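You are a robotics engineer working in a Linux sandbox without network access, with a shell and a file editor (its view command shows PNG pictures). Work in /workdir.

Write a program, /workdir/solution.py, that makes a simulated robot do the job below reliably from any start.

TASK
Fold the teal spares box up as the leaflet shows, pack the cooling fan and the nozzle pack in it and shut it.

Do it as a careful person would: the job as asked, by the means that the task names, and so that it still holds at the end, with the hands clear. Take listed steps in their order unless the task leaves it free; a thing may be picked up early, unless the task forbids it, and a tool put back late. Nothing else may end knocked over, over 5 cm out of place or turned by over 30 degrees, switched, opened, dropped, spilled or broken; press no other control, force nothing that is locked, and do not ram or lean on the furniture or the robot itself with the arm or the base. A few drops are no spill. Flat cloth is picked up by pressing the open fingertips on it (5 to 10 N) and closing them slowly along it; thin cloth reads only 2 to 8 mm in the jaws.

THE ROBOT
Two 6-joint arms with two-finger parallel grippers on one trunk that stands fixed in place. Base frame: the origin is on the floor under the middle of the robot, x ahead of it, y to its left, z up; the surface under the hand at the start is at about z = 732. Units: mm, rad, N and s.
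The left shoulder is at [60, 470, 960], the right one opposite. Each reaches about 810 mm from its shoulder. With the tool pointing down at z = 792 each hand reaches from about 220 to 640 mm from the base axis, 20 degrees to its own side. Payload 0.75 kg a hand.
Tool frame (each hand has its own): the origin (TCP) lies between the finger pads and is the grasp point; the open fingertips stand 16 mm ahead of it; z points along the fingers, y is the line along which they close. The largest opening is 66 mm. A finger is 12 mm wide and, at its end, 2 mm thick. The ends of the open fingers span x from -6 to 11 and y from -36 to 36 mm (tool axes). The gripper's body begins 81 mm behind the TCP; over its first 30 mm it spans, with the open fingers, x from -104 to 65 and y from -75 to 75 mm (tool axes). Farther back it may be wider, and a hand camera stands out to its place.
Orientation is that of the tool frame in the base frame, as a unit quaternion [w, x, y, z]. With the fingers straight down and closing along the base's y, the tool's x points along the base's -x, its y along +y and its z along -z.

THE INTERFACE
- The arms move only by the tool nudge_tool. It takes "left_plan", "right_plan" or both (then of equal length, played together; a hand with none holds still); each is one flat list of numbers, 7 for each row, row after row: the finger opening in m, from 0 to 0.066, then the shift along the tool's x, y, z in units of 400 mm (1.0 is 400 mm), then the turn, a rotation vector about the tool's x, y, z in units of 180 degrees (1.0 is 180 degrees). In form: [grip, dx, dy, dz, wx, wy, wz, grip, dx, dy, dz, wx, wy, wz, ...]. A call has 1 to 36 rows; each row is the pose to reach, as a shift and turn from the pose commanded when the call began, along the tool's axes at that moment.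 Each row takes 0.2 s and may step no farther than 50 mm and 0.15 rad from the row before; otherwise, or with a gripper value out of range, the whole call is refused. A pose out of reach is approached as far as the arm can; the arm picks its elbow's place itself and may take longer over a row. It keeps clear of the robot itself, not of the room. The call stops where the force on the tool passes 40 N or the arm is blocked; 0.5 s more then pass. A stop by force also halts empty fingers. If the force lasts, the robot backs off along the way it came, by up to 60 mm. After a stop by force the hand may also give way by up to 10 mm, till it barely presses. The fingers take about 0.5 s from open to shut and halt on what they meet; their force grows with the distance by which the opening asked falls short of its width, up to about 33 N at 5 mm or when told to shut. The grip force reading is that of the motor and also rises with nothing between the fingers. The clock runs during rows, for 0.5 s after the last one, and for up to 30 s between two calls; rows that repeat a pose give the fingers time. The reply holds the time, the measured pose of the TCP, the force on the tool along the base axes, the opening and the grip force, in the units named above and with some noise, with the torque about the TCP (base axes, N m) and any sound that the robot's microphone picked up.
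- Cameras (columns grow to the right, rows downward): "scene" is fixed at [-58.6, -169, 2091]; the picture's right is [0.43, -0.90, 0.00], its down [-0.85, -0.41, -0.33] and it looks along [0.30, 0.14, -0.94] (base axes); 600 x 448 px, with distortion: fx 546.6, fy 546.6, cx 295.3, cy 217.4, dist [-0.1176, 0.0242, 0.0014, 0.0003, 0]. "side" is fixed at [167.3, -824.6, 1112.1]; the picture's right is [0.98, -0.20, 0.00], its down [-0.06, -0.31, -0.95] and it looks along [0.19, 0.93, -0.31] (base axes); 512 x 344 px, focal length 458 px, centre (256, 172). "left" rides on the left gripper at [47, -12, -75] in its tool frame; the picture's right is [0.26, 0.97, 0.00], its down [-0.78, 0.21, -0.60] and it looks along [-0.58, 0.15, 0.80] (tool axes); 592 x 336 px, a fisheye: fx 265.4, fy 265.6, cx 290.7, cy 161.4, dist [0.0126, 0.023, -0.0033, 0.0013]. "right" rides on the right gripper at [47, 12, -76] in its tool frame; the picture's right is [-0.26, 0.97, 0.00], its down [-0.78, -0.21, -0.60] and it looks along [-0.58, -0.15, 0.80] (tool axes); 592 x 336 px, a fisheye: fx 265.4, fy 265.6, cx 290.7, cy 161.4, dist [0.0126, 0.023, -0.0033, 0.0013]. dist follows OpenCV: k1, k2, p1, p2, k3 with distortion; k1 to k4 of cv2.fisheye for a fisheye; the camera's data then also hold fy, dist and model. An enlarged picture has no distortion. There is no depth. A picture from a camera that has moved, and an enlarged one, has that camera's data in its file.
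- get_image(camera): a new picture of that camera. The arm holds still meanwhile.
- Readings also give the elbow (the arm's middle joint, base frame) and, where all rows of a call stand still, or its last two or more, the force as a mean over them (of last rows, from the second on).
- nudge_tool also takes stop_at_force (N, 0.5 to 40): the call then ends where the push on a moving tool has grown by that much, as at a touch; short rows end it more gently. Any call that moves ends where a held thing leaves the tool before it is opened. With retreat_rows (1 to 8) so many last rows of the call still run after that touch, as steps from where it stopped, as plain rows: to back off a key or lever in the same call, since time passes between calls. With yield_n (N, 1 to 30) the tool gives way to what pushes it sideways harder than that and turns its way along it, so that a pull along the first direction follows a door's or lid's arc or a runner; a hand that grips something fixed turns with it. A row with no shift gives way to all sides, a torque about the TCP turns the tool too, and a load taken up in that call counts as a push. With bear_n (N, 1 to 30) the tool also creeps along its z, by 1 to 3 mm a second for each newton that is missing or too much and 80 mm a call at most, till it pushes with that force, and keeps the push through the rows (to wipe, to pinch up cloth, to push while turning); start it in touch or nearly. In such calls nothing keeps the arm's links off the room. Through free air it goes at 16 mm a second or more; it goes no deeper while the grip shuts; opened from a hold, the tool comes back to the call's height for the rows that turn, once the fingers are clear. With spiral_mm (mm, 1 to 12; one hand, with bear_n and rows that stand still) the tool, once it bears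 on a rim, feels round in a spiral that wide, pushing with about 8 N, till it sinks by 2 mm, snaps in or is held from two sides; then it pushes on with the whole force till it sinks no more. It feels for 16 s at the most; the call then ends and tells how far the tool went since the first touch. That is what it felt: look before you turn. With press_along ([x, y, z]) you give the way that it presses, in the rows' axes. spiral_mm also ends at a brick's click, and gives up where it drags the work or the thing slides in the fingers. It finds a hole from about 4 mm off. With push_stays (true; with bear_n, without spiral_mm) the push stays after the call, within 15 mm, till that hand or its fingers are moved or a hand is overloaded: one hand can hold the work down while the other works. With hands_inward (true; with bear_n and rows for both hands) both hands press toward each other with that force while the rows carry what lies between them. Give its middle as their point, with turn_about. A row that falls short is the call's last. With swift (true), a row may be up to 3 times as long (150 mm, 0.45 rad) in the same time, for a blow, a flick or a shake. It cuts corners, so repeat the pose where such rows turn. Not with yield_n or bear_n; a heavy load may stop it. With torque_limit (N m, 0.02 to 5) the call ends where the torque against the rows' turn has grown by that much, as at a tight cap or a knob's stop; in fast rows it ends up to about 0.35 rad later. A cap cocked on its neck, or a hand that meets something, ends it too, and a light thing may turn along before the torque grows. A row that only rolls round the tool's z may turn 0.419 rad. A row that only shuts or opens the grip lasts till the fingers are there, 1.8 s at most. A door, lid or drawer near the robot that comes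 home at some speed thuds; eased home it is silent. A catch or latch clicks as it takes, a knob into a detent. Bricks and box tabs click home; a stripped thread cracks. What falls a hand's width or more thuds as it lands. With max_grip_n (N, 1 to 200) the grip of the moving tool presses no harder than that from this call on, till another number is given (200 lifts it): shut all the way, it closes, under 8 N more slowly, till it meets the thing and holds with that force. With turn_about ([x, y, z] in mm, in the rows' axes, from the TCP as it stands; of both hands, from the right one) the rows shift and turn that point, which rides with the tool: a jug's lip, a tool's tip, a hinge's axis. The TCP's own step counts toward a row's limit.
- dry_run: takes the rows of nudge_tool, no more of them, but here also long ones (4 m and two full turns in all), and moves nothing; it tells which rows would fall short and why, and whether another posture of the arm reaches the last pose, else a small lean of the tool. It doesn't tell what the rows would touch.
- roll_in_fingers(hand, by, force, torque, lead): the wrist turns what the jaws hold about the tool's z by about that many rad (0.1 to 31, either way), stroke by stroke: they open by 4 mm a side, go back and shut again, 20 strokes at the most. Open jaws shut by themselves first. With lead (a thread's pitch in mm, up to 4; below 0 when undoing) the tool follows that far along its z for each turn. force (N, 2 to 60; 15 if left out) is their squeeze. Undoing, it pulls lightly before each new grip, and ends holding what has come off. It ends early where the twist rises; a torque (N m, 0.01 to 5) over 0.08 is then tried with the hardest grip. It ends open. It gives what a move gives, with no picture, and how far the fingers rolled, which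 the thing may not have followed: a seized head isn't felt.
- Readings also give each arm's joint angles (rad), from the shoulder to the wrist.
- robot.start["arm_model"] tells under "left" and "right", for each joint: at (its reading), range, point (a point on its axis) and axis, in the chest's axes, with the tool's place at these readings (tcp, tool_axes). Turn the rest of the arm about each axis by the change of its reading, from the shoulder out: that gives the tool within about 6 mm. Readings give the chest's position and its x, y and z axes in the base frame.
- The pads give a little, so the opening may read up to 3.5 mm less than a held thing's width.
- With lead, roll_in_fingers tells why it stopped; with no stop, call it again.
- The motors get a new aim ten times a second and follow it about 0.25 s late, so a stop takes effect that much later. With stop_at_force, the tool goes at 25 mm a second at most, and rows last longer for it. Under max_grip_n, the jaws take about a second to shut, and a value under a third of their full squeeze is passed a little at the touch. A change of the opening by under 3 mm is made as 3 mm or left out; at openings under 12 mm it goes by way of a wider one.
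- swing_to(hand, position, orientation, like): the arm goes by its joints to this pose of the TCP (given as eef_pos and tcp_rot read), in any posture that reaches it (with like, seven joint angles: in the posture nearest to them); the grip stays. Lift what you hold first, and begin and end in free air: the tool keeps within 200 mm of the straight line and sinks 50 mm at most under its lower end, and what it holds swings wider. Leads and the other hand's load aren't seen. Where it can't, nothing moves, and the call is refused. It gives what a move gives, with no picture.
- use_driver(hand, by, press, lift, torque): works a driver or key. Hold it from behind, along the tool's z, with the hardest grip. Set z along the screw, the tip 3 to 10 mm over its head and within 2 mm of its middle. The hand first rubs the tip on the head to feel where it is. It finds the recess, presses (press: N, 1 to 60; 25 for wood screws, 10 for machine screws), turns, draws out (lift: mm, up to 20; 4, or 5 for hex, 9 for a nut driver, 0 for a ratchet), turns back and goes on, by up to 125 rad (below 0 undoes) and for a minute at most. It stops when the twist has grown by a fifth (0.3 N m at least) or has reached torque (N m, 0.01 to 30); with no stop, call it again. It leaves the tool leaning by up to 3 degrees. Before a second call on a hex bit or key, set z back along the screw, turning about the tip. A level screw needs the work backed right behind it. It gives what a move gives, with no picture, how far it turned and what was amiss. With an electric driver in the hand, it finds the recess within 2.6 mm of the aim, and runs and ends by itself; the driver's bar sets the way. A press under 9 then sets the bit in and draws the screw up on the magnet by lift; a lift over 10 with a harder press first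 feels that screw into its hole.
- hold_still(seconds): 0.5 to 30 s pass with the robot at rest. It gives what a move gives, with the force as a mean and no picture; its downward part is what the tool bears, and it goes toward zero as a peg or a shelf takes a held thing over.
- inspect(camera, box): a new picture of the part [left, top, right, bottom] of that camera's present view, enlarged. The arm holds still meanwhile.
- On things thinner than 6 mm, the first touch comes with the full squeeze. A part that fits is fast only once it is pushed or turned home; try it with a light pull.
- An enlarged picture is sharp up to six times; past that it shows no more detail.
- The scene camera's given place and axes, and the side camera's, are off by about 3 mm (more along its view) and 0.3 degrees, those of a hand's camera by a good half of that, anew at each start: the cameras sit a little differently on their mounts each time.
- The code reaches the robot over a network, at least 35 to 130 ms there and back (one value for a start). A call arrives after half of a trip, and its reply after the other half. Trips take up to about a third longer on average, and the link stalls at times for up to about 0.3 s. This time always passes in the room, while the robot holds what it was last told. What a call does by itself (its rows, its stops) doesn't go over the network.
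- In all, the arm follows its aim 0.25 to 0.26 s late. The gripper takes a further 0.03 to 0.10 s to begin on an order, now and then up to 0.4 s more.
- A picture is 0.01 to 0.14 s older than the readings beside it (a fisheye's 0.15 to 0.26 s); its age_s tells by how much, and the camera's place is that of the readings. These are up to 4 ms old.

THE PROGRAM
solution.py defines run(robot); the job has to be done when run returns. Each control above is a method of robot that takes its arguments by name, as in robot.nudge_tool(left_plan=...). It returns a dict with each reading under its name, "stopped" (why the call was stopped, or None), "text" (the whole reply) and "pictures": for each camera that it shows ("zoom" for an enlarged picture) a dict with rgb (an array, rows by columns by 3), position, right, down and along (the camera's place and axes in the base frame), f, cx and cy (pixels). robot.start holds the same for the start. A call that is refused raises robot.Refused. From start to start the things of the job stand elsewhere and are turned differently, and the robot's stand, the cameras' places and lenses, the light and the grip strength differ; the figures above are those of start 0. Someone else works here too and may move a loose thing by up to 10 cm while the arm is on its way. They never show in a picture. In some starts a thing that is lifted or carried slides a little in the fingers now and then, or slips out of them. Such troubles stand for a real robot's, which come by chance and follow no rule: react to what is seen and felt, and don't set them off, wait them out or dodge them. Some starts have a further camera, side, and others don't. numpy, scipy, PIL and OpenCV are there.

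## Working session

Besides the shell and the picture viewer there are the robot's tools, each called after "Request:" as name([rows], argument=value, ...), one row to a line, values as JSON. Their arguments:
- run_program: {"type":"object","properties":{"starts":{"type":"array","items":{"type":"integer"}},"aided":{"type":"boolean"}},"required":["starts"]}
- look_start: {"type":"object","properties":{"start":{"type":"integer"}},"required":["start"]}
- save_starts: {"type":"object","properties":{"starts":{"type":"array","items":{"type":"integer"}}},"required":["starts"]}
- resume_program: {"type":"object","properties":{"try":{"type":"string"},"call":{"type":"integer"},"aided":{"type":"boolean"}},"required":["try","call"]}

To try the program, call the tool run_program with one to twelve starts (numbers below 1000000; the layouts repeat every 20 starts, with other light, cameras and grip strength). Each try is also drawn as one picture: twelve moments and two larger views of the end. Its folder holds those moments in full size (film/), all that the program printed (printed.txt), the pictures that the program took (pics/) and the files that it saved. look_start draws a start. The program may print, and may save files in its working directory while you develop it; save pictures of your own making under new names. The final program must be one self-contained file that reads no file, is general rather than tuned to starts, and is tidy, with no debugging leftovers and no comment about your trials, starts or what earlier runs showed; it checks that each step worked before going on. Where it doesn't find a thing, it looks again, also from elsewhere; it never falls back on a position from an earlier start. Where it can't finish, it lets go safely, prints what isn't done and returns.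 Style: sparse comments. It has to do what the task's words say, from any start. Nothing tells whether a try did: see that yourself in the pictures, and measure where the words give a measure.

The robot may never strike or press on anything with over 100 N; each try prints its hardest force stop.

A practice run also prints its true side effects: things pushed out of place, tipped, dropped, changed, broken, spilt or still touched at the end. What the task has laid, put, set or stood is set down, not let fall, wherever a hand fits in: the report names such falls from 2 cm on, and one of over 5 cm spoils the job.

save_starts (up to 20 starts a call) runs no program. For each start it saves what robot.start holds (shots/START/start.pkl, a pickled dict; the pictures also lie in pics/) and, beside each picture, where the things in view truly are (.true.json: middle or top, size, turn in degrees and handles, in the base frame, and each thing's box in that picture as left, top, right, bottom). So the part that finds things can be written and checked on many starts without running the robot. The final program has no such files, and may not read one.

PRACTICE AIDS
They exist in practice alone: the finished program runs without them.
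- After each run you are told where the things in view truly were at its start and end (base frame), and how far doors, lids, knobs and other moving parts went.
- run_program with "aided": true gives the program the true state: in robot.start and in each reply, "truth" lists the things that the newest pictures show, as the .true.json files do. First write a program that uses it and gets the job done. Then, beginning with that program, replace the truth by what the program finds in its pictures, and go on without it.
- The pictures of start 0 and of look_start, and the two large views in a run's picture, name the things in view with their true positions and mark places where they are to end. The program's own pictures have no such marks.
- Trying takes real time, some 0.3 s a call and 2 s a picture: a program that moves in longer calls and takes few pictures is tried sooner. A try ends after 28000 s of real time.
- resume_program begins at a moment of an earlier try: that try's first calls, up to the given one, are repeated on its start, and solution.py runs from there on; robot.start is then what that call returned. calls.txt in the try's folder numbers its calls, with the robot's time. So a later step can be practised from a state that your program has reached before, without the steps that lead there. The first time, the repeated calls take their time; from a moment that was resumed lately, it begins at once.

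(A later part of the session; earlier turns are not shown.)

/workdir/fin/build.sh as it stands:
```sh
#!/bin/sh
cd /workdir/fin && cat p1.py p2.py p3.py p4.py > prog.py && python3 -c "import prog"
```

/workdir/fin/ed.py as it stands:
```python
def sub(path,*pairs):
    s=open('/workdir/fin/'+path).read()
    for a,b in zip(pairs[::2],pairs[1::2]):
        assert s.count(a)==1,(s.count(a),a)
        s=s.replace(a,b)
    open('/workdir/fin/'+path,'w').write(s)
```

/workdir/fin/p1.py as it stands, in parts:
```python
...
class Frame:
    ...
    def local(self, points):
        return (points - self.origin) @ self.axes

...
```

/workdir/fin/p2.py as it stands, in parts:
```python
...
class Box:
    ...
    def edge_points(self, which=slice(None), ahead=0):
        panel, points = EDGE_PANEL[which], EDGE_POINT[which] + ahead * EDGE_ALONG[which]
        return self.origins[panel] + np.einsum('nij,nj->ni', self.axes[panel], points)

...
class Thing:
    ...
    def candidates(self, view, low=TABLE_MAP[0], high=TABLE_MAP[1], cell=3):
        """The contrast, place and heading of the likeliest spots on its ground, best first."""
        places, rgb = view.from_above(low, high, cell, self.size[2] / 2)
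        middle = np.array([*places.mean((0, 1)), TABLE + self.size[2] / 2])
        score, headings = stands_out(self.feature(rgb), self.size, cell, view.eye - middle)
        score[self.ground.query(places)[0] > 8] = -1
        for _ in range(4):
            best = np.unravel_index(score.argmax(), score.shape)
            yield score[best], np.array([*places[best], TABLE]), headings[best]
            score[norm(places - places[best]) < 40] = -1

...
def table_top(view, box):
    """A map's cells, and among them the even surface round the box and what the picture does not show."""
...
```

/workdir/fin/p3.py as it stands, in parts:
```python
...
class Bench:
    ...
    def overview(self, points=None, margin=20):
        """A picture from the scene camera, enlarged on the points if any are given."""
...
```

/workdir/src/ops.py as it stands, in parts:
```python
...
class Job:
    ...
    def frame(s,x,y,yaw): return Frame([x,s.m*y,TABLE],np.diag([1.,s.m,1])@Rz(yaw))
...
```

```bash
cd /workdir/fin && head -c 29000 p4.py
```

```text
def lid_frame(frame, slope):
    """The frame of the lid, at its crease, with the back wall raised by slope."""
    return frame.sub((0, 71.6, HALF_CARD), Rx(slope)).sub((0, 53, 0))


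def on_flap(lid, fold, grip=0, out=16, pull=0):
    """A grip on the flap from beyond its free edge."""
    return lid.sub((0, 133, 0), Rx(fold)).pose((0, out, 0), Rx(90), grip, (0, pull, 0))


def on_far_side(frame, grip=0, z=24, down=0, forward=0):
    return frame.sub((-86.5, 18, HALF_CARD), Ry(2)).pose((0, 0, z), aim(-90, 62), grip, (0, -forward, -down))


class Folder(Bench):
    def expect(self, angles):
        self.box = self.box.bent(angles)

    def fold_side(self, su, attempt):
        """Lift the side's edge by friction, get a finger under it and bend it far past upright."""
        holder, worker = (self.lid_arm, self.front_arm)[::su]
        self.bring(FOR_SIDES - 6 * attempt * X)
        self.press(holder, (20, -20, 3), (100, 90, 110, 120), (52, 47, 58), 18, turn=90 + 90 * su)
        holding, across = holder.goal, -su * self.box.frame.axes[:, 0]

        def finger(p, ramp, force=(0, 0, 0)):
            crease = self.box.frame.sub(axes=Rz(90 + 90 * su)).sub((-86.5, 10, HALF_CARD))
            return crease.pose(p, Ry(ramp) @ aim(-90, pitch), 66, force, (8.5, -33, 16))

        def lift(angle, push, ahead=0):
            inward, up = Ry(angle)[:, 0], Ry(angle)[:, 2]
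            return finger(ahead * X - 53 * inward, angle / 2 - 8,
                          push * inward + np.interp(angle, (0, 5, 20), (-2, 0.5, 2)) * up)

        def arc(angle, push=3):
            inward, up = Ry(angle)[:, 0], Ry(angle)[:, 2]
            depth = (Ry(70)[:, 0] if angle < 70 else inward) * min(9, 3 + angle / 4)
            return finger(-53 * inward - HALF_CARD * up + depth + Y * np.interp(angle, (40, 120), (0, 25)), -15,
                          push * min(angle / 60, 1) * up + np.interp(angle, (20, 50), (5, 0)) * inward)

        def outline(choice):
            nonlocal pitch
            pitch = choice
            return [finger((-60, 0, 50), -8), finger((-60, 0, 0), -15), arc(60), arc(141), arc(70).but(Z * 50)]

        pitch, = worker.choose(outline, (62, 55, 70, 48, 78))
        self.go(worker, finger((-60, 0, 50), -8), speed=180, turn=45)
        for push in np.array([9, 11, 13]) + attempt:
            self.go(worker, finger((-60, 0, 0), -8), finger((-60, 0, 0), -8, -3 * Z), speed=60)
            self.move({worker: [lift(0, push)], holder: [holding.but(force=holding.force - across * push / 2.5)]},
                      speed=20)
            ahead = np.clip(worker.miss @ across - 2, 0, 4)
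            self.go(worker, *(lift(angle, push, ahead) for angle in np.linspace(0, 32, 7)), speed=50, hold=0)
            caught = worker.miss @ across < 9
            self.move({worker: [finger((-62, 0, 28), -8)], holder: [holding]}, speed=80)
            self.look()
            if caught:
                break
        self.go(worker, finger((-60, 0, 20), -15), finger((-60, 0, 0), -15), finger((-60, 0, 0), -15, -2 * Z),
                speed=60)
        self.go(worker, arc(6), speed=25)
        self.go(worker, *map(arc, np.linspace(6, 141, 14)), speed=45)
        self.wait(8)
        self.go(worker, *(arc(angle, 0) for angle in np.linspace(141, 68, 6)), speed=70)
        self.expect({f'{ENDS[su]} side': 82})

    def fold_ear(self, su, sv, attempt):
        """Sweep an ear inward with one finger, then pinch it against its side so that it stays in."""
        holder, worker = (self.front_arm, self.lid_arm)[::sv]
        self.bring(FOR_FRONT, 12)
        self.press(holder, (0, 106, 3), (-90, -80, -100), (60, 52, 68, 76), 14, above=80, turn=90 + 90 * sv)
        corner = self.box.frame.sub(axes=np.diag([-su, -sv, 1])).sub((-86.5, -68.3, 0))

        def path(pitch, steep, lean):
            def outer(u, v, z=9, grip=66):
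                return corner.pose((u, v, z), Ry(-7) @ aim(90, pitch), grip, point=(7, grip / 2, 16))

            def inner(u, v, heading, grip, z=11):
                return corner.pose((u, v, z), Ry(lean) @ aim(heading, steep), grip, point=(2.5, -grip / 2, 16))
            gap = 18 - min(attempt, 2)
            return [outer(-22, -42, 75), outer(-22, -42, 25), outer(-8, -43), outer(4, -44), outer(20, -40),
                    outer(33, -28, 9, 52), outer(41, -10, 10, 46), outer(42, 2, 11, 46), outer(38, -30, 11, 46),
                    outer(34, -56, 12, 46), inner(24, -54, 88, 56), inner(27, -36, 88, 56), inner(37, -18, 88, 66),
                    inner(41, 0, 85, 66), inner(41, 8, 84, 62), inner(39, 20, 84, 50), inner(31, 31, 85, 34),
                    inner(gap - HALF_CARD, 38, 86, gap), inner(30, 31, 85, 34), inner(40, 16, 85, 46),
                    inner(42, -10, 85, 58), inner(42, -12, 85, 62, 80)]

        poses = path(*worker.choose(path, (62, 56, 68, 50, 75, 82), (66, 60, 72, 54, 80), (0, 4, 8)))
        self.go(worker, poses[0], speed=180, turn=45)
        self.go(worker, *poses[1:11], speed=70)
        self.go(worker, *poses[11:15], speed=60)
        self.go(worker, *poses[15:18], speed=40)
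        self.wait(7)
        self.go(worker, *poses[18:], speed=60)
        self.expect({f'{ENDS[su]} {WALLS[sv]} ear': 95})

    def hold_far_side(self):
        self.go(self.lid_arm, on_far_side(self.box.frame, 40, 90), speed=180, turn=45)
        self.confirm()
        self.go(self.lid_arm, on_far_side(self.box.frame, 40, 90), on_far_side(self.box.frame, 40), speed=80)
        self.take_card(self.lid_arm)
        self.expect({'far side': 91})

    def raise_front(self, attempt):
        """Tip the box back, slip the fingers under the front wall, and raise and curl it."""
        holder, worker = self.lid_arm, self.front_arm
        self.bring(FOR_FRONT, 12)
        self.hold_far_side()
        box = self.box.frame
        crease = box.sub((-25, -71.6, HALF_CARD), Rz(90))

        def tips(x, z, force=(0, 0, 0), pitch=42):
            return crease.pose((x, 0, z), aim(0, pitch), 24, force)

        def arc(angle):
            c, s = cs(angle)
            radius = np.interp(angle, (10, 55), (92, 76))
            return tips(-radius * c, radius * s, min(angle / 10, 3) * np.array([s, 0, c]))

        def curl(fold, push):
            pitch, panel = 42 + fold / 10, crease.sub((0, 0, 53), Ry(fold))
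            gap = HALF_CARD + 5.5 * abs(cs(fold - pitch)[1])
            return panel.pose((-gap, 0, 16), aim(0, pitch - fold), 24, (push, 0, np.interp(fold, (60, 100), (0, 5))))

        self.go(worker, tips(-135, 70), speed=180, turn=45)
        self.move({holder: [on_far_side(box.about((0, 71.6, 4), Rx(-11 - 2 * attempt)))],
                   worker: [tips(-135, 15)]}, speed=50, turn=15)
        self.go(worker, tips(-97, 15), speed=60)
        self.go(holder, on_far_side(box), on_far_side(box, down=14), speed=40, turn=15)
        self.go(worker, *map(arc, np.linspace(10, 82, 10)), speed=60)
        for fold, push in ((0, 6), (20, 10), (45, 12), (70, 14), (88, 15), (102, 15)):
            self.move({worker: [curl(fold, push)], holder: [on_far_side(box, down=14, forward=4)]}, speed=15, hold=0)
        self.wait(6)
        self.move({worker: [tips(18, 75, pitch=48), tips(-2, 102), tips(-50, 118)], holder: [on_far_side(box)]},
                  speed=60)
        self.expect({'front wall': 49, 'wall top': 47})

    def press_tabs_home(self, clamp):
        """Press on the inner edge of the wall's top, which is found by feel, till both tabs click."""
        arm, v = self.lid_arm, -65.5
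        for _ in range(7):
            self.look()
            axes, slid_off = self.box.frame.axes, False
            touch = self.box.frame.pose((-70, v, 58), aim(-100, 64, -20), 0)
            aside = touch.but(axes @ (0, 45, 40))
            self.go(arm, aside, touch.but(Z * 20), touch.but(Z * 10), turn=40, hold=2)
            arm.trim()
            self.go(arm, touch, speed=25, hold=0)
            with suppress(Failed):
                for force in (7, 14, 20, 26, 31):
                    self.move({arm: [touch.but(force=axes @ (0, -0.2, -1) * force)],
                               self.front_arm: [clamp.but(force=-Z * min(force, 14))]}, hold=4)
                    slid_off = arm.miss[2] < -9
                    if slid_off or self.rig.clicks >= 2:
                        break
            self.move({arm: [touch.but(axes @ (0, 20 * slid_off, 5)), aside], self.front_arm: [clamp]})
            if self.rig.clicks >= 2:
                return
            v += -2.5 if slid_off else 2

    def lock_front(self, attempt):
        """Draw the inner wall over, pinch it to the front wall, and press it down till its tabs click."""
        holder, worker = self.lid_arm, self.front_arm
        if self.box['wall top'] < 25:
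            self.raise_front(attempt)
            self.clear()
        self.bring(FOR_FRONT, 50)
        self.hold_far_side()
        self.box = self.box.moved(FOR_LOCK)
        self.go(holder, on_far_side(self.box.frame, down=2), on_far_side(self.box.frame, down=8), speed=50, turn=15)
        self.look()
        face = self.box.frame.sub((8, -71.6 - HALF_CARD, HALF_CARD), Rz(90))

        def astride(x, z, ramp, grip):
            return face.pose((x, 0, z), Ry(ramp) @ aim(90, 62 - ramp / 3), grip, point=(5, grip / 2, 16))

        narrow = [(-99, 91, -25, 44), (-89, 57, -25, 44), (-34, 57, -25, 44), (-18, 55, -22, 44), (-11, 47, -20, 44)]
        wide = [(-68, 91, -35, 66), (-56, 36, -35, 66), (0, 36, -35, 66)]
        approach = [astride(*pose) for pose in (wide if self.box['inner wall'] > 25 else narrow)]
        clamp = face.pose((0, -28, 24), aim(90, 54), 0, point=(5, 5, 16))
        self.go(worker, *approach[:2], speed=150, turn=45)
        self.go(worker, *approach[2:], speed=50)
        self.go(worker, astride(0, 38, -16, 42), astride(0, 24, -10, 42), speed=40)
        self.go(worker, astride(0, 14, -4, 35), astride(0, 6, 0, 30), astride(0, 5, 0, 24), speed=18, hold=3)
        self.go(worker, astride(0, 8, 0, 12).but(grip=24), speed=15, hold=2)
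        self.go(worker, worker.goal.but(grip=3), hold=5)
        self.go(worker, worker.goal.but(grip=17), hold=3)
        self.go(worker, clamp.but(grip=17), speed=30)
        self.go(worker, clamp, hold=5, max_grip_n=12)
        self.expect({'front wall': 90, 'wall top': 72, 'inner wall': 108, 'near side': 88, 'far side': 88,
                     'near front ear': 90, 'far front ear': 90})
        self.go(holder, holder.goal.but(), holder.goal.but(grip=30), holder.goal.but(Z * 70, 30))
        if 6 < worker.width < 13:
            with suppress(Failed):
                self.press_tabs_home(clamp)
        self.clear(holder)
        self.go(worker, clamp.but(grip=24), hold=3, max_grip_n=200)
        self.go(worker, astride(0, 24, -10, 42), *(astride(*pose) for pose in wide[::-1]), speed=70)
        self.expect({'wall top': 90, 'inner wall': 90} if self.rig.clicks else {'wall top': 46, 'inner wall': 60})

    def seat_front(self, attempt):
        """Press the wall's top down flat, so that the tabs are right home."""
        self.bring(FOR_LID, 25)
        fixed = {'front wall', 'wall top', 'inner wall', 'near side', 'far side', 'near front ear', 'far front ear'}
        self.expect(dict.fromkeys(fixed, 90))
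        self.loose -= fixed
        self.press(self.front_arm, (0, -68, 56), (90,), (88, 82, 76), 26, grip=50, above=40)
        self.wait(2)
        if self.rig.clicks < 2:
            raise Failed('the tabs have not clicked')

    def raise_back(self, attempt):
        """Tip the box by its front wall, take the flap, and pull the lid and the back wall upright."""
        holder, worker = self.front_arm, self.lid_arm
        self.bring(FOR_LID, 12)
        box, rest = self.box.frame, self.box['back wall']

        def clasp(tilt, grip=0, z=14, push=0):
            frame = box.about((0, -73, 1), Rx(tilt)).sub((8, -68.3, 0), Rz(90))
            return frame.pose((0, 0, z), aim(90, 62), grip, (0, 0, -push))

        def lid(tilt, slope):
            return lid_frame(box.about((0, -73, 1), Rx(tilt)), slope)

        def arc(slope, pull=0):
            return on_flap(lid(0, slope), np.interp(slope, (45, 97), (0, -10)), pull=pull)

        tilt = max(22 - 0.7 * rest, 0)
        self.move({holder: [clasp(0, 40, 90)], worker: [on_flap(lid(tilt, rest - 2), 8, 66, 90).but(Z * 60)]},
                  speed=180, turn=45)
        self.confirm(8)
        self.move({holder: [clasp(0, 40)], worker: [on_flap(lid(tilt, rest - 2), 8, 66, 90)]}, speed=80)
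        self.take_card(holder, 5, 14)
        self.go(holder, clasp(tilt), turn=15)
        self.go(worker, on_flap(lid(tilt, rest - 2), 8, 66), speed=80)
        self.go(worker, worker.goal.but(grip=0), hold=4)
        if worker.width < 0.8:
            self.go(worker, on_flap(lid(tilt, rest - 2), 8, 66, 90))
            self.go(holder, clasp(0), turn=15)
            raise Failed('the flap is not in the grip')
        shares, slope = np.linspace(1, 0, 5), max(38, rest)
        self.move({holder: [clasp(tilt * t) for t in shares] + [clasp(0, push=10)],
                   worker: [on_flap(lid(tilt * t, slope + (rest - slope) * t), 8 * t, pull=1) for t in shares]},
                  speed=60, turn=15)
        self.go(worker, *(arc(angle, 2) for angle in np.linspace(slope, 97, 9)), speed=90)
        self.wait(7)
        self.go(worker, *map(arc, np.linspace(97, 44, 6)), speed=110)
        self.go(worker, worker.goal.but(grip=50), on_flap(lid(0, 44), 0, 56, 90))
        self.expect({'back wall': 42})
        self.loose.add('lid')

    def hold_floor(self):
        self.bring(FOR_LID, 25)
        self.press(self.front_arm, (0, -10, 3), (90, 100, 80, 110), (68, 64, 76), 20, above=90)

    def slope(self):
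        """The back wall's angle at which a straight lid would have its end where the real one has."""
        return self.box['back wall'] + 0.7 * self.box['lid']

    def fold_wing(self, su, attempt):
        """Turn a wing up in the grip, then push it over and pinch it to the lid so that it stays upright."""
        worker = self.lid_arm
        self.hold_floor()
        c, s = cs(9)
        R = np.array([[su * c, 0, -s], [-su * s, 0, -c], [0, su, 0]])
        gap, start = 19.5 - min(attempt, 2), self.box[f'{ENDS[su]} wing']

        def crease(lift=0):
            return lid_frame(self.box.frame, self.slope() + lift).sub(axes=np.diag([su, 1, 1])).sub((82, 0, 0))

        def grip(fold, opening=0, along=90, lift=0):
            return crease(lift).pose(Ry(-fold) @ (27, along, 0), Ry(-fold) @ R, opening)

        def upper(u, height, opening, roll, along=90):
            return crease().pose((u, along, height), Ry(roll) @ R, opening, point=(2.5, su * opening / 2, 16))

        self.go(worker, on_flap(lid_frame(self.box.frame, self.slope()), 0, 56, 90), speed=180, turn=45)
        if start < 35:
            self.go(worker, grip(start, 56, 150), speed=120)
            self.go(worker, grip(start, 56), speed=80)
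            self.take_card(worker)
            self.go(worker, *(grip(fold, lift=min(fold / 15, 3)) for fold in np.linspace(start, 102, 5)), turn=35)
            self.wait(3)
            self.go(worker, grip(78, lift=2), grip(55), grip(55, 30), grip(55, 30, 142), turn=35)
        self.go(worker, upper(54, 30, 50, 8, 142), upper(54, 30, 56, 8), turn=45)
        self.go(worker, upper(15, 33, 58, 8), upper(-6, 33, 58, 6), upper(-20, 33, 44, 3), upper(-32, 32, 34, 0),
                speed=40)
        self.go(worker, upper(-38, gap - HALF_CARD, gap, 0), speed=20, hold=3)
        self.wait(7)
        self.go(worker, upper(-36, 52, 58, 0), upper(-36, 52, 58, 0, 150), speed=60)
        self.expect({f'{ENDS[su]} wing': 92})

    def fold_flap(self, attempt):
        worker = self.lid_arm
        self.hold_floor()
        start = self.box['flap']

        def grip(fold, opening=0, out=24):
            give = 8 * min((fold - start) / 60, 1)
            return on_flap(lid_frame(self.box.frame, self.slope() - give), fold, opening, out)

        self.go(worker, grip(start, 56, 90), speed=180, turn=45)
        self.go(worker, grip(start, 56), speed=100)
        self.take_card(worker)
        self.go(worker, *map(grip, np.linspace(start, 98, 5)), turn=35)
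        self.wait(7)
        self.go(worker, grip(80), grip(60), grip(60, 30), grip(60, 30, 80), turn=35)
        self.expect({'back wall': 32, 'lid': 0, 'flap': 57})

    def shut(self, attempt):
        """One hand swings the lid over from behind; the other holds the box and then tucks the flap in."""
        holder, worker = self.front_arm, self.lid_arm
        self.bring(FOR_LID, 25)
        self.press(holder, (0, -68, 56), (90,), (45,), 16, grip=50, above=60)

        def upper(x, z, pitch, grip=56, force=(0, 0, 0)):
            crease = self.box.frame.sub((0, 71.6, HALF_CARD), Rz(-90))
            return crease.pose((x, 0, z), aim(0, pitch, 90), grip, force, (2.5, grip / 2 + HALF_CARD, 16))

        def behind(slope, along, gap, grip=56):
            c, s = cs(slope)
            return upper(-along * c - gap * s, along * s - gap * c, 42, grip)

        def over(slope, grip=56, push=0, down=0):
            (c, s), pitch = cs(slope), np.interp(slope, (3, 16, 37, 70), (80, 68, 50, 45))
            return upper(52 * c - HALF_CARD * s, 53 + 52 * s + HALF_CARD * c, pitch, grip, (push, 0, -down))

        def tuck(slope, fold, gap=0, push=0):
            pitch = np.interp(fold - slope, (20, 80), (50, 38))
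            flap = self.box.frame.sub((0, 71.6, 54.5), Rx(180 - slope)).sub((0, 133, 0), Rx(fold))
            gap += HALF_CARD + 5.5 * abs(cs(fold - slope + pitch)[0])
            return Pose(flap.at((0, 23, -gap)), self.box.frame.axes @ aim(90, pitch), 50, flap.axes[:, 2] * push)

        def shift(v, z):
            return self.box.frame.axes @ (0, v, z)

        self.go(worker, upper(-240, 170, 60), upper(-225, 70, 42), speed=150, turn=45)
        if self.box['lid'] < 25:
            self.go(worker, *(behind(slope, 174, 2 + 12 * max(np.tan(np.radians(64 - slope)), 0))
                              for slope in np.linspace(min(24, self.slope() - 8), 66, 6)), speed=80)
            self.go(worker, behind(76, 145, 2), behind(84, 120, 2), behind(91, 103, 1), speed=70)
            self.go(worker, over(78), over(70, 58), over(52, 58), over(37, 58), speed=35)
        else:
            self.go(worker, behind(35, 90, 0, 0), behind(50, 60, 4, 0), behind(70, 54, 3, 0), behind(93, 48, 2, 0),
                    speed=60)
            self.go(worker, upper(-3, 59, 42, 14), upper(10, 68, 45, 24), over(37, 58), speed=35)
        self.go(holder, holder.goal.but(), holder.goal.but(shift(-45, 30)), tuck(37, 56).but(shift(-55, 15)))
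        self.expect({'back wall': 90, 'lid': 48})
        self.look()
        self.go(holder, tuck(37, 56, 14))
        stages = ((36, 60, 0, 0), (32, 76, 3, 2), (27, 93, 5, 4), (22, 105, 6, 5), (16, 106, 6, 6))
        self.move({holder: [tuck(slope, fold, 0, push) for slope, fold, push, _ in stages],
                   worker: [over(slope, 56, push, down) for slope, _, push, down in stages]}, speed=22, hold=2)
        for down in (6, 10, 14):
            self.go(worker, over(13, 56, 3, down), speed=30, hold=2)
            if worker.miss[2] < 3:
                break
        self.go(holder, holder.goal.but(shift(-30, 25)), speed=40)
        for down in (2, 5, 8, 12):
            self.go(worker, over(4, down=down), speed=30, hold=2)
            if worker.miss[2] < 1.5:
                break
        self.wait(7)
        self.expect({'back wall': 88, 'lid': 90, 'flap': 88, 'near back ear': 90, 'far back ear': 90})

    def level_lid(self, attempt):
        """Press with one finger on the wall's top and the other on the lid."""
        self.bring(FOR_LID, 40)
        self.press(self.front_arm, (0, -55, 56), (180,), (78, 70, 86, 62), 16, grip=24, above=40)
        self.wait(7)


class Job(Folder):
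    def __init__(self, robot):
        super().__init__(robot)
        self.things = [Thing('cooling fan', (40, 40, 20), blackness, 0.32),
                       Thing('nozzle pack', (56, 38, 18), yellowness, 0.4)]

    def locate(self, thing):
        views = self.views()
        for _, place, _ in thing.candidates(next(views)):
            if thing.find(self.overview(place[None], 90), place):
                return
        _, place, _, view = max(((*next(thing.candidates(view)), view) for view in views), key=itemgetter(0))
        if not thing.find(view, place):
            raise Failed(f'the {thing.name} was not found')

    def carry(self, thing, target, pitches, height):
        """Take a thing where it lies and set it down at the target, passing over things up to height."""
        arm, card = self.arm_for(thing), self.box.edge_points()[::3]

        def path(quarters, pitch):
            take = Pose(thing.place + Z * 10, aim(thing.heading + 90 * quarters, pitch), 66, point=(2.5, 0, 10))
            put = Pose(target + Z * 10, aim(0, pitch), 0, point=take.point)
            hover = take.but(Z * max(95, height - 25) + 40 * unit(take.R[:, 0] * (1, 1, 0)))
            return [arm.in_reach(hover), take, arm.in_reach(take.but(Z * height, 0)), put.but(Z * height), put]

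        def room(choice, points):
            hover, take, *_ = path(*choice)
            return min(hand_gap(pose, points) for pose in (hover, *(take.but(Z * up) for up in (0, 35, 70, 105))))

        def merit(choice):
            quarters, pitch = choice
            ease = arm.ease([arm.goal, *path(*choice)])
            awkward = abs(wrap(thing.heading + 90 * quarters - 30 * arm.sign)) / 60
            return min(ease, room(choice, card) / 2 - 7) - awkward - thing.size[1 - quarters % 2] / 4 + pitch / 20

        def check_grip(*widths):
            if np.abs(np.subtract(widths, arm.width)).min() > 6:
                raise Failed(f'the {thing.name} is not in the grip')

        choice, before = max(product(range(4), pitches), key=merit), thing.heading
        if room(choice, card[card[:, 2] > TABLE + 60]) < 1:
            raise Failed(f'the lid hangs over the {thing.name}')
        self.approach(arm, path(*choice)[0], hold=3)
        if not thing.find(Shot(self.rig, arm).view(), thing.place):
            raise Failed(f'the {thing.name} was moved')
        period = 90 if thing.size[0] == thing.size[1] else 180
        thing.heading = before + (thing.heading - before + period / 2) % period - period / 2
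        _, take, lifted, above, put = path(*choice)
        self.rig.plan({arm: [take, lifted, above, put]})
        self.go(arm, arm.in_reach(take.but(Z * 80)), take, speed=80, hold=2)
        self.go(arm, take.but(grip=0), hold=4)
        check_grip(*thing.size)
        held = arm.width
        try:
            self.go(arm, lifted, speed=120)
            check_grip(held)
            self.go(arm, above, put.but(Z * 25), speed=140, turn=45)
            check_grip(held)
            self.go(arm, put, put.but(force=-Z * 3), speed=35, hold=2)
            check_grip(held)
        except Failed:
            if arm.width > 10:
                self.go(arm, arm.goal.but(Z * (lifted.p[2] - arm.goal.p[2])), lifted, take.but(grip=0), speed=80)
            raise
        self.go(arm, put.but(grip=min(held + 10, 66)), hold=3)
        self.go(arm, arm.goal.but(Z * 80))
        thing.place = target

    def arm_for(self, thing):
        return min(self.rig.arms, key=lambda arm: norm(thing.place - arm.shoulder))

    def clearance(self, places):
        """The distance from all that the blank is going to sweep."""
        stops = np.linspace([self.box.place, *STOPS[:-1]], STOPS, 6).reshape(-1, 3)
        swept = np.vstack([self.box.moved(place).edge_points()[::2, :2] for place in stops])
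        return cKDTree(swept).query(places[..., :2])[0]

    def set_aside(self, thing):
        """Move a thing to the nearest free spot on the table that the blank will not cover."""
        self.clear()
        places, free, _ = table_top(self.overview(), self.box)
        free |= norm(places - thing.place[:2]) < 45
        room = cv2.distanceTransform(free.astype(np.uint8), cv2.DIST_L2, 5) * 2.5
        outreach = norm(places - self.arm_for(thing).shoulder[:2])
        margins = room - 42, self.clearance(places) - 62, 585 - outreach, places[..., 0] - 290
        merit = np.min(margins, 0).clip(None, 8) - norm(places - thing.place[:2]) / 50
        spot = places[np.unravel_index(merit.argmax(), merit.shape)]
        self.carry(thing, np.array([*spot, TABLE]), (85, 75, 65, 55), 25)

    def make_room(self, thing, attempt):
        self.locate(thing)
        if self.clearance(thing.place) < 48:
            self.set_aside(thing)
            self.locate(thing)
            if self.clearance(thing.place) < 40:
                raise Failed(f'the {thing.name} is still in the way')

    def pack(self, thing, attempt):
        if attempt == 2:
            if self.arm_for(thing) is self.lid_arm:
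                self.bring(FOR_LID + 130 * Y, 25)
            self.locate(thing)
            self.set_aside(thing)
        self.bring(FOR_LID, 25)
        self.locate(thing)
        over_lid = self.arm_for(thing) is self.lid_arm
        other, = (each for each in self.things if each is not thing)
        spots = self.box.frame.at([(-22, -8, 3), (38, 15, 3)])[::-1 if over_lid else 1]
        spot = max(spots, key=lambda spot: min(norm(spot - other.place), 48))
        self.carry(thing, spot, (85, 76, 68), 175 if over_lid else 75)
        self.clear()
        found = thing.find(self.overview(thing.place[None], 100), thing.place, 90)
        if not found or np.any(np.abs(self.box.frame.local(thing.place)[:2]) > (56, 38)):
            raise Failed(f'the {thing.name} is not seen in the middle of the box')

    def steps(self):
        """Each step's name, what does it, and the range that each crease must then be in."""
        steps = [(f'make room for the blank beside the {thing.name}', partial(self.make_room, thing), {})
                 for thing in self.things]
        steps += [(f'fold up the {ENDS[su]} side', partial(self.fold_side, su), {f'{ENDS[su]} side': (72, 100)})
                  for su in (-1, 1)]
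        steps += [(f'fold in the {ENDS[su]} {WALLS[sv]} ear', partial(self.fold_ear, su, sv),
                   {f'{ENDS[su]} {WALLS[sv]} ear': (84, 112)}) for sv in (-1, 1) for su in (-1, 1)]
        steps += [('raise the front wall', self.raise_front, {'front wall': (30, 95)}),
                  ('lock the inner wall', self.lock_front, {'front wall': (83, 97)}),
                  ('press the tabs home', self.seat_front, {}),
                  ('raise the back wall', self.raise_back, {'back wall': (28, 70)})]
        steps += [(f'fold the {ENDS[su]} wing', partial(self.fold_wing, su), {f'{ENDS[su]} wing': (86, 112)})
                  for su in (1, -1)]
        steps += [('fold the flap', self.fold_flap, {'back wall': (15, 70), 'flap': (42, 85)})]
        steps += [(f'pack the {thing.name}', partial(self.pack, thing), {}) for thing in self.things]
        return steps + [('shut the lid', self.shut, {'back wall': (80, 100), 'lid': (76, 115)}),
                        ('press the lid level', self.level_lid, {'back wall': (82, 100), 'lid': (84, 115)})]

    def carry_out(self, name, action, ranges):
        for attempt in range(5):
            troubles = []
            try:
                action(attempt)
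            except Failed as failure:
                troubles.append(str(failure))
            self.take_stock(*ranges)
            wrong = [f'the {crease} is at {self.box[crease]:.0f} degrees' for crease, (low, high) in ranges.items()
                     if not low - attempt <= self.box[crease] <= high + attempt]
            if not (wrong if ranges else troubles):
                return
            print(f'Could not {name}: {", ".join(troubles + wrong)}.')
        raise GaveUp(f'could not {name}')

    def prepare(self):
        """Find the box, calibrate on it, and map the ground within reach on which the things may lie."""
        self.find_blank()
        self.calibrate()
        places, top, hidden = table_top(self.overview(), self.box)
        blank = cKDTree(self.box.edge_points()[:, :2]).query(places)[0] < 8
        disc = cv2.getStructuringElement(cv2.MORPH_ELLIPSE, (45, 45))
        ground = cv2.morphologyEx((top | blank | hidden).astype(np.uint8), cv2.MORPH_CLOSE, disc) > 0
        outreach = np.min([norm(places - arm.shoulder[:2]) for arm in self.rig.arms], 0)
        for thing in self.things:
            thing.ground = cKDTree(places[ground & (outreach < 690)])

    def do(self):
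        left = self.steps()
        try:
            self.prepare()
            while left:
                self.carry_out(*left[0])
                left.pop(0)
            print('The box is folded, packed and shut.')
        except (Failed, GaveUp) as trouble:
            print(f'Stopped: {trouble}. Not done: {", ".join(name for name, _, _ in left)}.')
            for arm in self.rig.arms:
                with suppress(Failed):
      
```

```bash
cd /workdir/fin && tail -c +29001 p4.py; echo ------; cat t16.py; echo ------; cat trouble.py; echo -----; cat live.py; echo ----; cat ../h.sh; cat ../lg.sh
```

```text
              self.clear(arm)


def run(robot):
    Job(robot).do()
------
from t11 import *
from dryrun import DryJob
ims=[]
for k in KS:
    j=DryJob(k); st,v,tr=load(k); j.box=j.b0; j.find_blank=j.calibrate=lambda:0; j.overview=lambda:v
    j.rig.arms=[P.Arm(n,st) for n in ('left','right')]; P.Job.prepare(j); g=j.things[0].ground
    d=[round(g.query(tr[n]['centre'][:2])[0]) for n in ('cooling fan','nozzle pack')]
    if max(d)>3: print(k,d)
    if k<20:
        pl,rgb=P.View(st['pictures']['scene'],j.correction).from_above(*P.TABLE_MAP,4.4); im=np.nan_to_num(rgb); out=g.query(pl)[0]>8; im[out]=im[out]*[1,.35,.35]+[50,0,0]; ims.append(im.astype(np.uint8))
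Image.fromarray(np.vstack([np.hstack(ims[i:i+10]) for i in (0,10)])).save('/workdir/v/a.png')
------
from live import *
class T(LiveJob):
    mode=''
    def overview(s,*a):
        v=super().overview(*a)
        if 'blind' in s.mode and 'locate' in where(): v.rgb[:]=120
        return v
    def locate(s,thing):
        super().locate(thing); T={t['name']:t for t in s.rig.truth or []}.get(thing.name); log('LOCATED',thing.name,thing.place,thing.heading,T and (T['centre'],T['yaw']))
    def under_lid(s,xy):
        t=s.things[1]; s.bring(P.FOR_LID+130*P.Y,25); s.locate(t); s.carry(t,np.array([*xy,TABLE]),(85,75,65),25); s.clear(); s.bring(P.FOR_LID,25)
    def pack(s,thing,attempt):
        if 'under' in s.mode and attempt==0 and thing is s.things[1]: s.under_lid(s.xy); log('PLACED UNDER')
        if 'slip' in s.mode and attempt==0:
            go=s.go
            def slip(arm,*path,**kw):
                if kw.get('speed')==140:
                    s.go=go; mid=arm.goal.toward(path[0],s.share[s.things.index(thing)]); go(arm,mid,**kw); go(arm,mid.but(grip=66),hold=3); log('SLIPPED')
                go(arm,*path,**kw)
            s.go=slip
        super().pack(thing,attempt)
    def shut(s,attempt):
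        if 'abort' in s.mode and attempt==0:
            look=s.look
            def l(*u):
                if s.box['lid']>40: s.look=look; raise P.Failed('test abort')
                return look(*u)
            s.look=l
        super().shut(attempt)
-----
import sys,pickle,time,os; sys.path[:0]=['/workdir/fin','/workdir/src']
import numpy as np, prog as P
from prog import Z,TABLE,norm
from boxm import truth_state
from chk import where
from PIL import Image
LOG=open('log.txt','w')
def log(*a): print(*a,file=LOG,flush=True)
def true_box(truth,mirror,last):
    pose,ang=truth_state(truth)
    sw={'r':'near','l':'far'} if mirror>0 else {'l':'near','r':'far'}
    N={'front':'front wall','top':'wall top','inner':'inner wall','back':'back wall','lid':'lid','flap':'flap'}; S={'side':'side','bear':'back ear','fear':'front ear','wing':'wing'}
    A={N.get(k) or f'{sw[k[0]]} {S[k[1:]]}':v for k,v in ang.items()}
    b=(last if last is not None else P.Box(np.zeros(17),mirror)).bent(A)
    if pose is not None: b=b.moved([pose[0],mirror*pose[1],pose[2]%360 if mirror>0 else P.wrap(-pose[2])+180])
    return b
SH={n:''.join(w[0] for w in n.split()) if ' ' in n else n for n in P.NAMES}
class LiveRig(P.Rig):
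    n=0; truth=None; job=None; told=None; tb=None
    def call(s,control,**kw):
        rep=super().call(control,**kw); s.n+=1; s.rep=rep; s.truth=rep.get('truth',s.truth)
        note=[l for l in rep['text'].split('\n') if l.startswith(('stopped','heard')) or 'out of reach' in l]
        if note: log('   NOTE',s.n,where(),note)
        j=s.job
        if s.truth and j.box is not None: s.tb=true_box(s.truth,j.box.mirror,s.tb)
        if control=='nudge_tool': s.force={a:np.array(rep[a.name+'_force']) for a in s.arms}
        return rep
    def move(s,paths,**kw):
        try: super().move(paths,**kw)
        finally:
            j=s.job
            if j.box is not None and hasattr(s,'force'):
                L=j.box.frame.axes.T; i=lambda v:str(np.round(v).astype(int).tolist()).replace(' ',''); o=''
                if s.tb is not None:
                    old=s.told if s.told is not None else s.tb; ch={SH[n]:round(s.tb[n]) for n in P.NAMES[1:] if abs(s.tb[n]-old[n])>1.5}
                    tilt={t['name']:t for t in s.truth}.get('teal spares box',{}).get('tilt')
                    s.told=old.bent({n:s.tb[n] for n in P.NAMES[1:] if SH[n] in ch}); o=f'{s.tb.place} {tilt or ""} '+' '.join(f'{k}={v}' for k,v in ch.items())
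                e=lambda a:P.Frame(*a.tool(a.q)).at(a.goal.point)-a.goal.p
                log('  ',s.n,where().split('/')[-1],o,*[f"{'F' if a is j.front_arm else 'B'}{'*' if a in paths else ''} e{i(L@e(a))} f{i(L@s.force[a])} w{a.width:.0f}" for a in (j.front_arm,j.lid_arm) if j.parked.get(a) is not a.order])
class LiveJob(P.Job):
    keep=True
    def __init__(s,robot):
        robot.start.setdefault('pictures',{}).setdefault('scene',None)
        P.Rig,old=LiveRig,P.Rig; super().__init__(robot); P.Rig=old; s.rig.job=s; s.rig.truth=robot.start.get('truth'); s.t0=time.time()
        shot=P.Shot; job=s
        class Shot(shot):
            def __init__(x,rig,arm):
                super().__init__(rig,arm); job.dump('h',dict(picture=x.picture,arm=arm.name,reading=x.reading,width=x.width,offsets=arm.offsets,mount=arm.mount))
        P.Shot=Shot
    def dump(s,kind,d):
        if s.keep: pickle.dump(dict(d,truth=s.rig.truth,tb=s.rig.tb,box=s.box,where=where(),loose=set(s.loose),unknown=getattr(s,'unknown',())),open(f'{kind}{s.rig.n:03d}.pkl','wb'))
    def overview(s,*a):
        v=super().overview(*a); s.dump('s',dict(picture=v.picture,correction=s.correction,solids=[x for a in s.rig.arms for x in a.solids()])); return v
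    def refine(s,*a):
        r=super().refine(*a); s.support=r[0]; return r
    def look(s,*unknown,**kw):
        s.unknown=unknown; t=time.process_time(); r=super().look(*unknown,**kw); tb=s.rig.tb; s.unknown=()
        log('LOOK',s.rig.n,where(),s.box.place,f'sup {s.support:.2f} moved {r:.1f} cpu {time.process_time()-t:.1f}',{SH[n]:round(s.box[n]) for n in unknown},
            *(('ERR',s.box.place-tb.place,{SH[n]:round(s.box[n]-tb[n]) for n in P.NAMES[1:] if abs(s.box[n]-tb[n])>2.5}) if tb is not None else ()))
        return r
    def calibrate(s):
        super().calibrate()
        for a in s.rig.arms: log('CAL',a.name,a.offsets,a.mount)
    def carry(s,thing,*a):
        T={t['name']:t for t in s.rig.truth or []}.get(thing.name); log('CARRY',thing.name,thing.place,thing.heading,T and (T['centre'],T['yaw']),'to',a[0]); super().carry(thing,*a)
    def state(s):
        return dict(n=s.rig.n,arms=[a.__dict__ for a in s.rig.arms],clicks=s.rig.clicks,tb=s.rig.tb,things=[(t.place,t.heading) for t in s.things],ground=s.things[0].ground,
                    job={k:getattr(s,k) for k in ('scene','correction','box','loose')},parked=[s.parked.get(a) is a.order for a in s.rig.arms])
    def load(s,path):
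        d=pickle.load(open('/workdir/runs/'+path+'.st','rb')); s.rig.n=d['n']; s.rig.clicks=d['clicks']; s.rig.tb=d['tb']; s.__dict__.update(d['job'])
        for a,x,p in zip(s.rig.arms,d['arms'],d['parked']):
            a.__dict__.update(x)
            if p: s.parked[a]=a.order
        for t,(p,h) in zip(s.things,d['things']): t.place,t.heading=p,h; t.ground=d.get('ground') or s.old_ground(path)
        s.front_arm,s.lid_arm=s.rig.arms[::s.box.mirror]
    def old_ground(s,path):
        import glob
        d=[d for d in (pickle.load(open(f,'rb')) for f in sorted(glob.glob('/workdir/runs/'+path.split('/')[0]+'/s0[34]*.pkl'))) if 'prepare' in d['where'].split('/')[-1]][-1]
        j=P.Job.__new__(P.Job); j.rig=s.rig; j.box=d['box']; j.things=s.things; j.find_blank=j.calibrate=lambda:0; j.overview=lambda:P.View(d['picture'],d['correction'],d['solids']); j.prepare(); return s.things[0].ground
    def play(s,first=0,last=99,resume=None,strict=False):
        steps=s.steps(); k=first
        try:
            if resume: s.load(resume.replace(':','/st') if ':' in resume else f'{resume}/st{first}')
            else: s.prepare()
            for k in range(first,min(last+1,len(steps))):
                pickle.dump(s.state(),open(f'st{k}.st','wb')); log('STEP',k,steps[k][0],'call',s.rig.n,'real',round(time.time()-s.t0))
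                name,action,ranges=steps[k]
                def act(attempt):
                    if attempt: log('RETRY',k,attempt)
                    if attempt>=(strict or 9): raise P.GaveUp('strict')
                    try: action(attempt)
                    except P.Failed as f: log('FAILED',f); raise
                s.carry_out(name,act,ranges)
            pickle.dump(s.state(),open(f'st{k+1}.st','wb')); log('STEP',k+1,'end call',s.rig.n); print('done up to',k,'real',round(time.time()-s.t0))
        except (P.Failed,P.GaveUp) as e: print('GAVE UP at',k,e); log('GAVE UP',e)
----
#!/bin/sh
# h.sh first last [resume] [strict]
R=None; [ -n "$3" ] && [ "$3" != "-" ] && R="'$3'"
cat > /workdir/solution.py <<EOF
import sys; sys.path.insert(0,'/workdir/fin')
from live import *
def run(robot):
    LiveJob(robot).play($1,$2,resume=$R,strict=${4:-2})
EOF
/workdir/fin/build.sh
#!/bin/sh
# lg.sh run [from step] [to step]: full log between steps;   lg.sh run s : summary only
for d in /workdir/runs/$1*; do f=$d/log.txt
if [ "$2" = s ]; then echo "== $(basename $d)"; grep -E '^(STEP|FAILED|RETRY|GAVE|   NOTE)|ERR.*: -?(1[4-9]|[2-9][0-9]|1[0-9][0-9])[,}]|sup 0\.[0-5]' $f | grep -v 'left the tool' | cut -c1-170 | awk '/^STEP/{printf "%s(%s) ", $2, $(NF-2); s=1; next} {if(s) print ""; s=0; print} END{print ""}'
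else awk -v a=${2:-0} -v b=${3:-99} '/^STEP/{k=$2} k>=a&&k<=b' $f | cut -c1-170; fi; done
```

```bash
cd /workdir/fin && cat t11.py; echo -----; cat t12.py; echo ----; cat dryrun.py; echo ---; cat ed.py; echo; cat t7.py; ls
```

```text
import sys,pickle,glob,json; sys.path[:0]=['/workdir/fin','/workdir/src']
import numpy as np, prog as P, cv2
from PIL import Image
from dryrun import start_truth
KS=sorted(int(f.split('/')[-2]) for f in glob.glob('/workdir/shots/*/start.pkl'))
def load(k):
    st=pickle.load(open(f'/workdir/shots/{k}/start.pkl','rb')); arms=[P.Arm(n,st) for n in ('left','right')]
    return st,P.View(st['pictures']['scene'],P.Frame((0,0,0),P.EYE),[s for a in arms for s in a.solids()]),start_truth(k)
if __name__=='__main__':
    ims=[]
    for k in KS:
        st,v,tr=load(k); v=P.View(st['pictures']['scene'],P.Frame((0,0,0),P.EYE)); v.rgb=st['pictures']['scene']['rgb'].astype(np.float32); row=[]
        for n in ('nozzle pack','cooling fan'):
            if n not in tr: row.append(np.zeros((75,75,3),np.uint8)); continue
            c=np.array(tr[n]['centre'],float); row.append(np.nan_to_num(v.from_above(c-60,c+59.9,1.6,9)[1]).astype(np.uint8))
        im=np.ascontiguousarray(np.hstack(row)); cv2.putText(im,str(k),(55,10),0,0.35,(255,0,0)); ims.append(im)
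    ims+=[ims[0]*0]*(-len(ims)%10); Image.fromarray(np.vstack([np.hstack(ims[i:i+10]) for i in range(0,len(ims),10)])).save('/workdir/v/a.png')
-----
from t11 import *
from t7 import ev,TH
from multiprocessing import Pool
from dryrun import DryJob
def g1(rgb): return 3*np.log(rgb[...,1]+10)-np.log(rgb[...,0]+10)
def g2(rgb): return 2*np.log(rgb[...,:2].min(-1)+10)
def g3(rgb): return P.yellowness(rgb)+2*np.log(rgb[...,1].clip(170)+10)
def g4(rgb): return P.yellowness(rgb)+3*np.log(rgb[...,1].clip(190)+10)
FE={'cooling fan':[P.blackness],'nozzle pack':[P.yellowness,g2,g3,g4]}
def one(k):
    j=DryJob(k); st,v,tr=load(k); places,top=P.table_top(v,j.b0); j.table=P.ConvexHull(np.r_[places[top],j.b0.edge_points()[:,:2]]).equations
    o=[]
    for n in TH:
        c=np.array(tr[n]['centre'],float); pl,rgb=v.from_above(c-40,c+40,4,9); vis=np.isfinite(rgb[...,0]).mean()
        o.append(f'{n[:3]} hid' if vis<0.8 else ' '.join(ev(v,TH[n],fe,tr[n],(190,-620),(820,680),3,j.on_table) for fe in FE[n]))
    return k,o
if __name__=='__main__':
    with Pool(2) as p:
        for k,o in p.imap(one,KS):
            if not all('hid' in x for x in o): print(k,*[x.replace('false ','f').replace('[ ','[').replace('  ',' ') for x in o])
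----
from chk import *
import json,glob
from boxm import truth_state
def start_truth(k):
    tr={}
    for f in glob.glob(f'/workdir/shots/{k}/pics/*.true.json'):
        d=json.load(open(f)); d=d if isinstance(d,list) else d.get('things',d)
        for t in d: tr[t['name']]=t
    return tr
class DryRig(P.Rig):
    time=0; calls=0; do_check=True
    def put(s,a,q,pose):
        a.read_q=q; a.read_p,a.read_R=a.tool(q); a.goal,a.goal_q=pose,q; a.order=(a.read_p,a.read_R); a.width=pose.grip
        if pose.grip<1:
            w={x.name for x in traceback.extract_stack()}; a.width=8.5 if ('raise_back' in w or 'lock_front' in w) and a is s.job.front_arm and 'haul' not in w else s.job.held if 'carry' in w else 2
            if 'press_tabs_home' in w and a is s.job.front_arm: s.clicks+=2
    def swing(s,a,pose):
        q=a.solve(pose); tr=[(P.Pose(*a.tool(x),pose.grip,point=(0,0,0)),x) for x in np.linspace(a.goal_q,q,16)]
        if s.do_check and s.job.box is not None: check(s,{a:tr},s.job.box)
        s.put(a,q,pose); s.time+=2; s.calls+=1
    def move(s,paths,speed=100,turn=30,hold=1,**kw):
        tr={a:s.trace(a,p) for a,p in s.sample(paths,speed,turn,hold).items()}; s.rows(tr,0)
        if s.do_check: check(s,tr,s.job.box)
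        for a,L in tr.items(): s.put(a,L[-1][1],L[-1][0])
        s.time+=len(L)*0.2+0.6; s.calls+=1
    def wait(s,t): s.time+=t
class DryJob(P.Job):
    looks=0
    def __init__(s,k):
        class R: start=pickle.load(open(f'/workdir/shots/{k}/start.pkl','rb'))
        P.Rig,old=DryRig,P.Rig; super().__init__(R); P.Rig=old; s.rig.job=s; s.tr=tr=start_truth(k); pose,_=truth_state(list(tr.values()))
        m=-1 if abs(P.wrap(pose[2]))<90 else 1; s.b0=P.Box(np.r_[pose[0],m*pose[1],pose[2]%360 if m>0 else P.wrap(-pose[2])+180,np.zeros(14)],m)
        for t in s.things: t.place=np.array([*tr[t.name]['centre'][:2],732.]); t.heading=tr[t.name]['yaw']; t.find=lambda *a:True; t.candidates=lambda *a,t=t:[(1,t.place,0)]
    def prepare(s):
        s.clear(); s.box=s.b0; s.front_arm,s.lid_arm=s.rig.arms[::s.box.mirror]
        for a in s.rig.arms: s.survey(a)
    def overview(s,*a): s.looks+=1
    def look(s,*unknown):
        s.looks+=1
        E={'side':82,'ear':95,'wing':92,'flap':56}
        for n in unknown:
            if n.split()[-1] in E: s.expect({n:E[n.split()[-1]]})
            if n=='flap': s.expect({'back wall':32})
        return 0
    def drag(s,goal): super().drag(goal); s.box=s.box.moved(goal)
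    def haul(s,goal): super().haul(goal); s.box=s.box.moved(goal)
    def carry(s,thing,*a): s.held=39; print('carry',thing.name,thing.place,a[0]); super().carry(thing,*a)
    def set_aside(s,thing): s.carry(thing,np.array([520,-370*s.box.mirror,732.]),(85,75,65,55),25)
class FakeShot:
    def __init__(s,*a): pass
    def view(s): pass
if __name__=='__main__':
    P.Shot=FakeShot
    for k in map(int,sys.argv[1:]):
        j=DryJob(k); print('== start',k,j.b0.place); j.do(); print('time',j.rig.time,'calls',j.rig.calls,'looks',j.looks)
---
def sub(path,*pairs):
    s=open('/workdir/fin/'+path).read()
    for a,b in zip(pairs[::2],pairs[1::2]):
        assert s.count(a)==1,(s.count(a),a)
        s=s.replace(a,b)
    open('/workdir/fin/'+path,'w').write(s)

from t6 import *
from dryrun import start_truth
import time
FE={'cooling fan':[P.blackness],'nozzle pack':[P.yellowness]}
def ev(v,th,fe,t,low,high,cell,allowed=None):
    pl,rgb=v.from_above(low,high,cell,th.size[2]/2); sc,hd=P.stands_out(fe(rgb),th.size,cell,v.eye-np.array([*pl.mean((0,1)),742]))
    if allowed: sc[~allowed(pl)]=-1
    true=np.array(t['centre'][:2]); near=P.norm(pl-true)<30; b=np.unravel_index(np.where(near,sc,-2).argmax(),sc.shape); f=np.unravel_index(np.where(near,-2,sc).argmax(),sc.shape); per=90 if th.size[0]==40 else 180
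    return f'{sc[b]:.2f} {(pl[b]-true).round().astype(int)} {round((hd[b]-t["yaw"]+per/2)%per-per/2)} false {sc[f]:.2f} |'
if __name__=='__main__':
  for f,s,t in cases(['053_start0','053_start2','053_start10','053_start14','052_start*']):
    c=np.array(t['centre'],float); print(f[14:],t['name'][:3],*[ev(s.view(),TH[t['name']],fe,t,c-75,c+75,1.5) for fe in FE[t['name']]])
  from dryrun import DryJob
  for k in range(20):
    j=DryJob(k); v=P.View(j.scene,j.correction,[s for a in j.rig.arms for s in a.solids()]); places,top=P.table_top(v,j.b0); j.table=P.ConvexHull(np.r_[places[top],j.b0.edge_points()[:,:2]]).equations
    print(k,*[ev(v,TH[n],fe,j.tr[n],(190,-620),(820,680),3,j.on_table) for n in TH for fe in FE[n]])
__pycache__
build.sh
chk.py
dryrun.py
ed.py
live.py
p1.py
p2.py
p3.py
p4.py
prog.py
reachmap.py
t1.py
t10.py
t11.py
t12.py
t13.py
t14.py
t15.py
t16.py
t2.py
t3.py
t4.py
t6.py
t7.py
t8.py
t9.py
trouble.py
```

```bash
cd /workdir/fin && python3 - <<'E'
from ed import sub
sub('p4.py',"""        blank = cKDTree(self.box.edge_points()[:, :2]).query(places)[0] < 8
""","""        blank = cKDTree(self.box.edge_points()[:, :2]).query(places)[0] < 8
        blank |= np.all(np.abs(self.box.frame.local(np.dstack([places, 0 * top]))[..., :2]) < (88, 260), -1) & 0
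""") if 0 else None
sub('p2.py',"score[self.ground.query(places)[0] > 8] = -1","score[self.ground.query(places)[0] > 32] = -1")
sub('p4.py',"""        places, top, hidden = table_top(self.overview(), self.box)
        blank = cKDTree(self.box.edge_points()[:, :2]).query(places)[0] < 8
""","""        places, top, hidden = table_top(self.overview(), self.box)
        blank = cKDTree(self.box.edge_points()[:, :2]).query(places)[0] < 25
""")
E
./build.sh; sed -i 's/g.query(pl)\[0\]>8/g.query(pl)[0]>32/; s/if max(d)>3/if max(d)>20/' t16.py; time python3 t16.py
```

```text
130 [27, 1]
real	0m21.903s
user	0m21.594s
sys	0m0.565s
```

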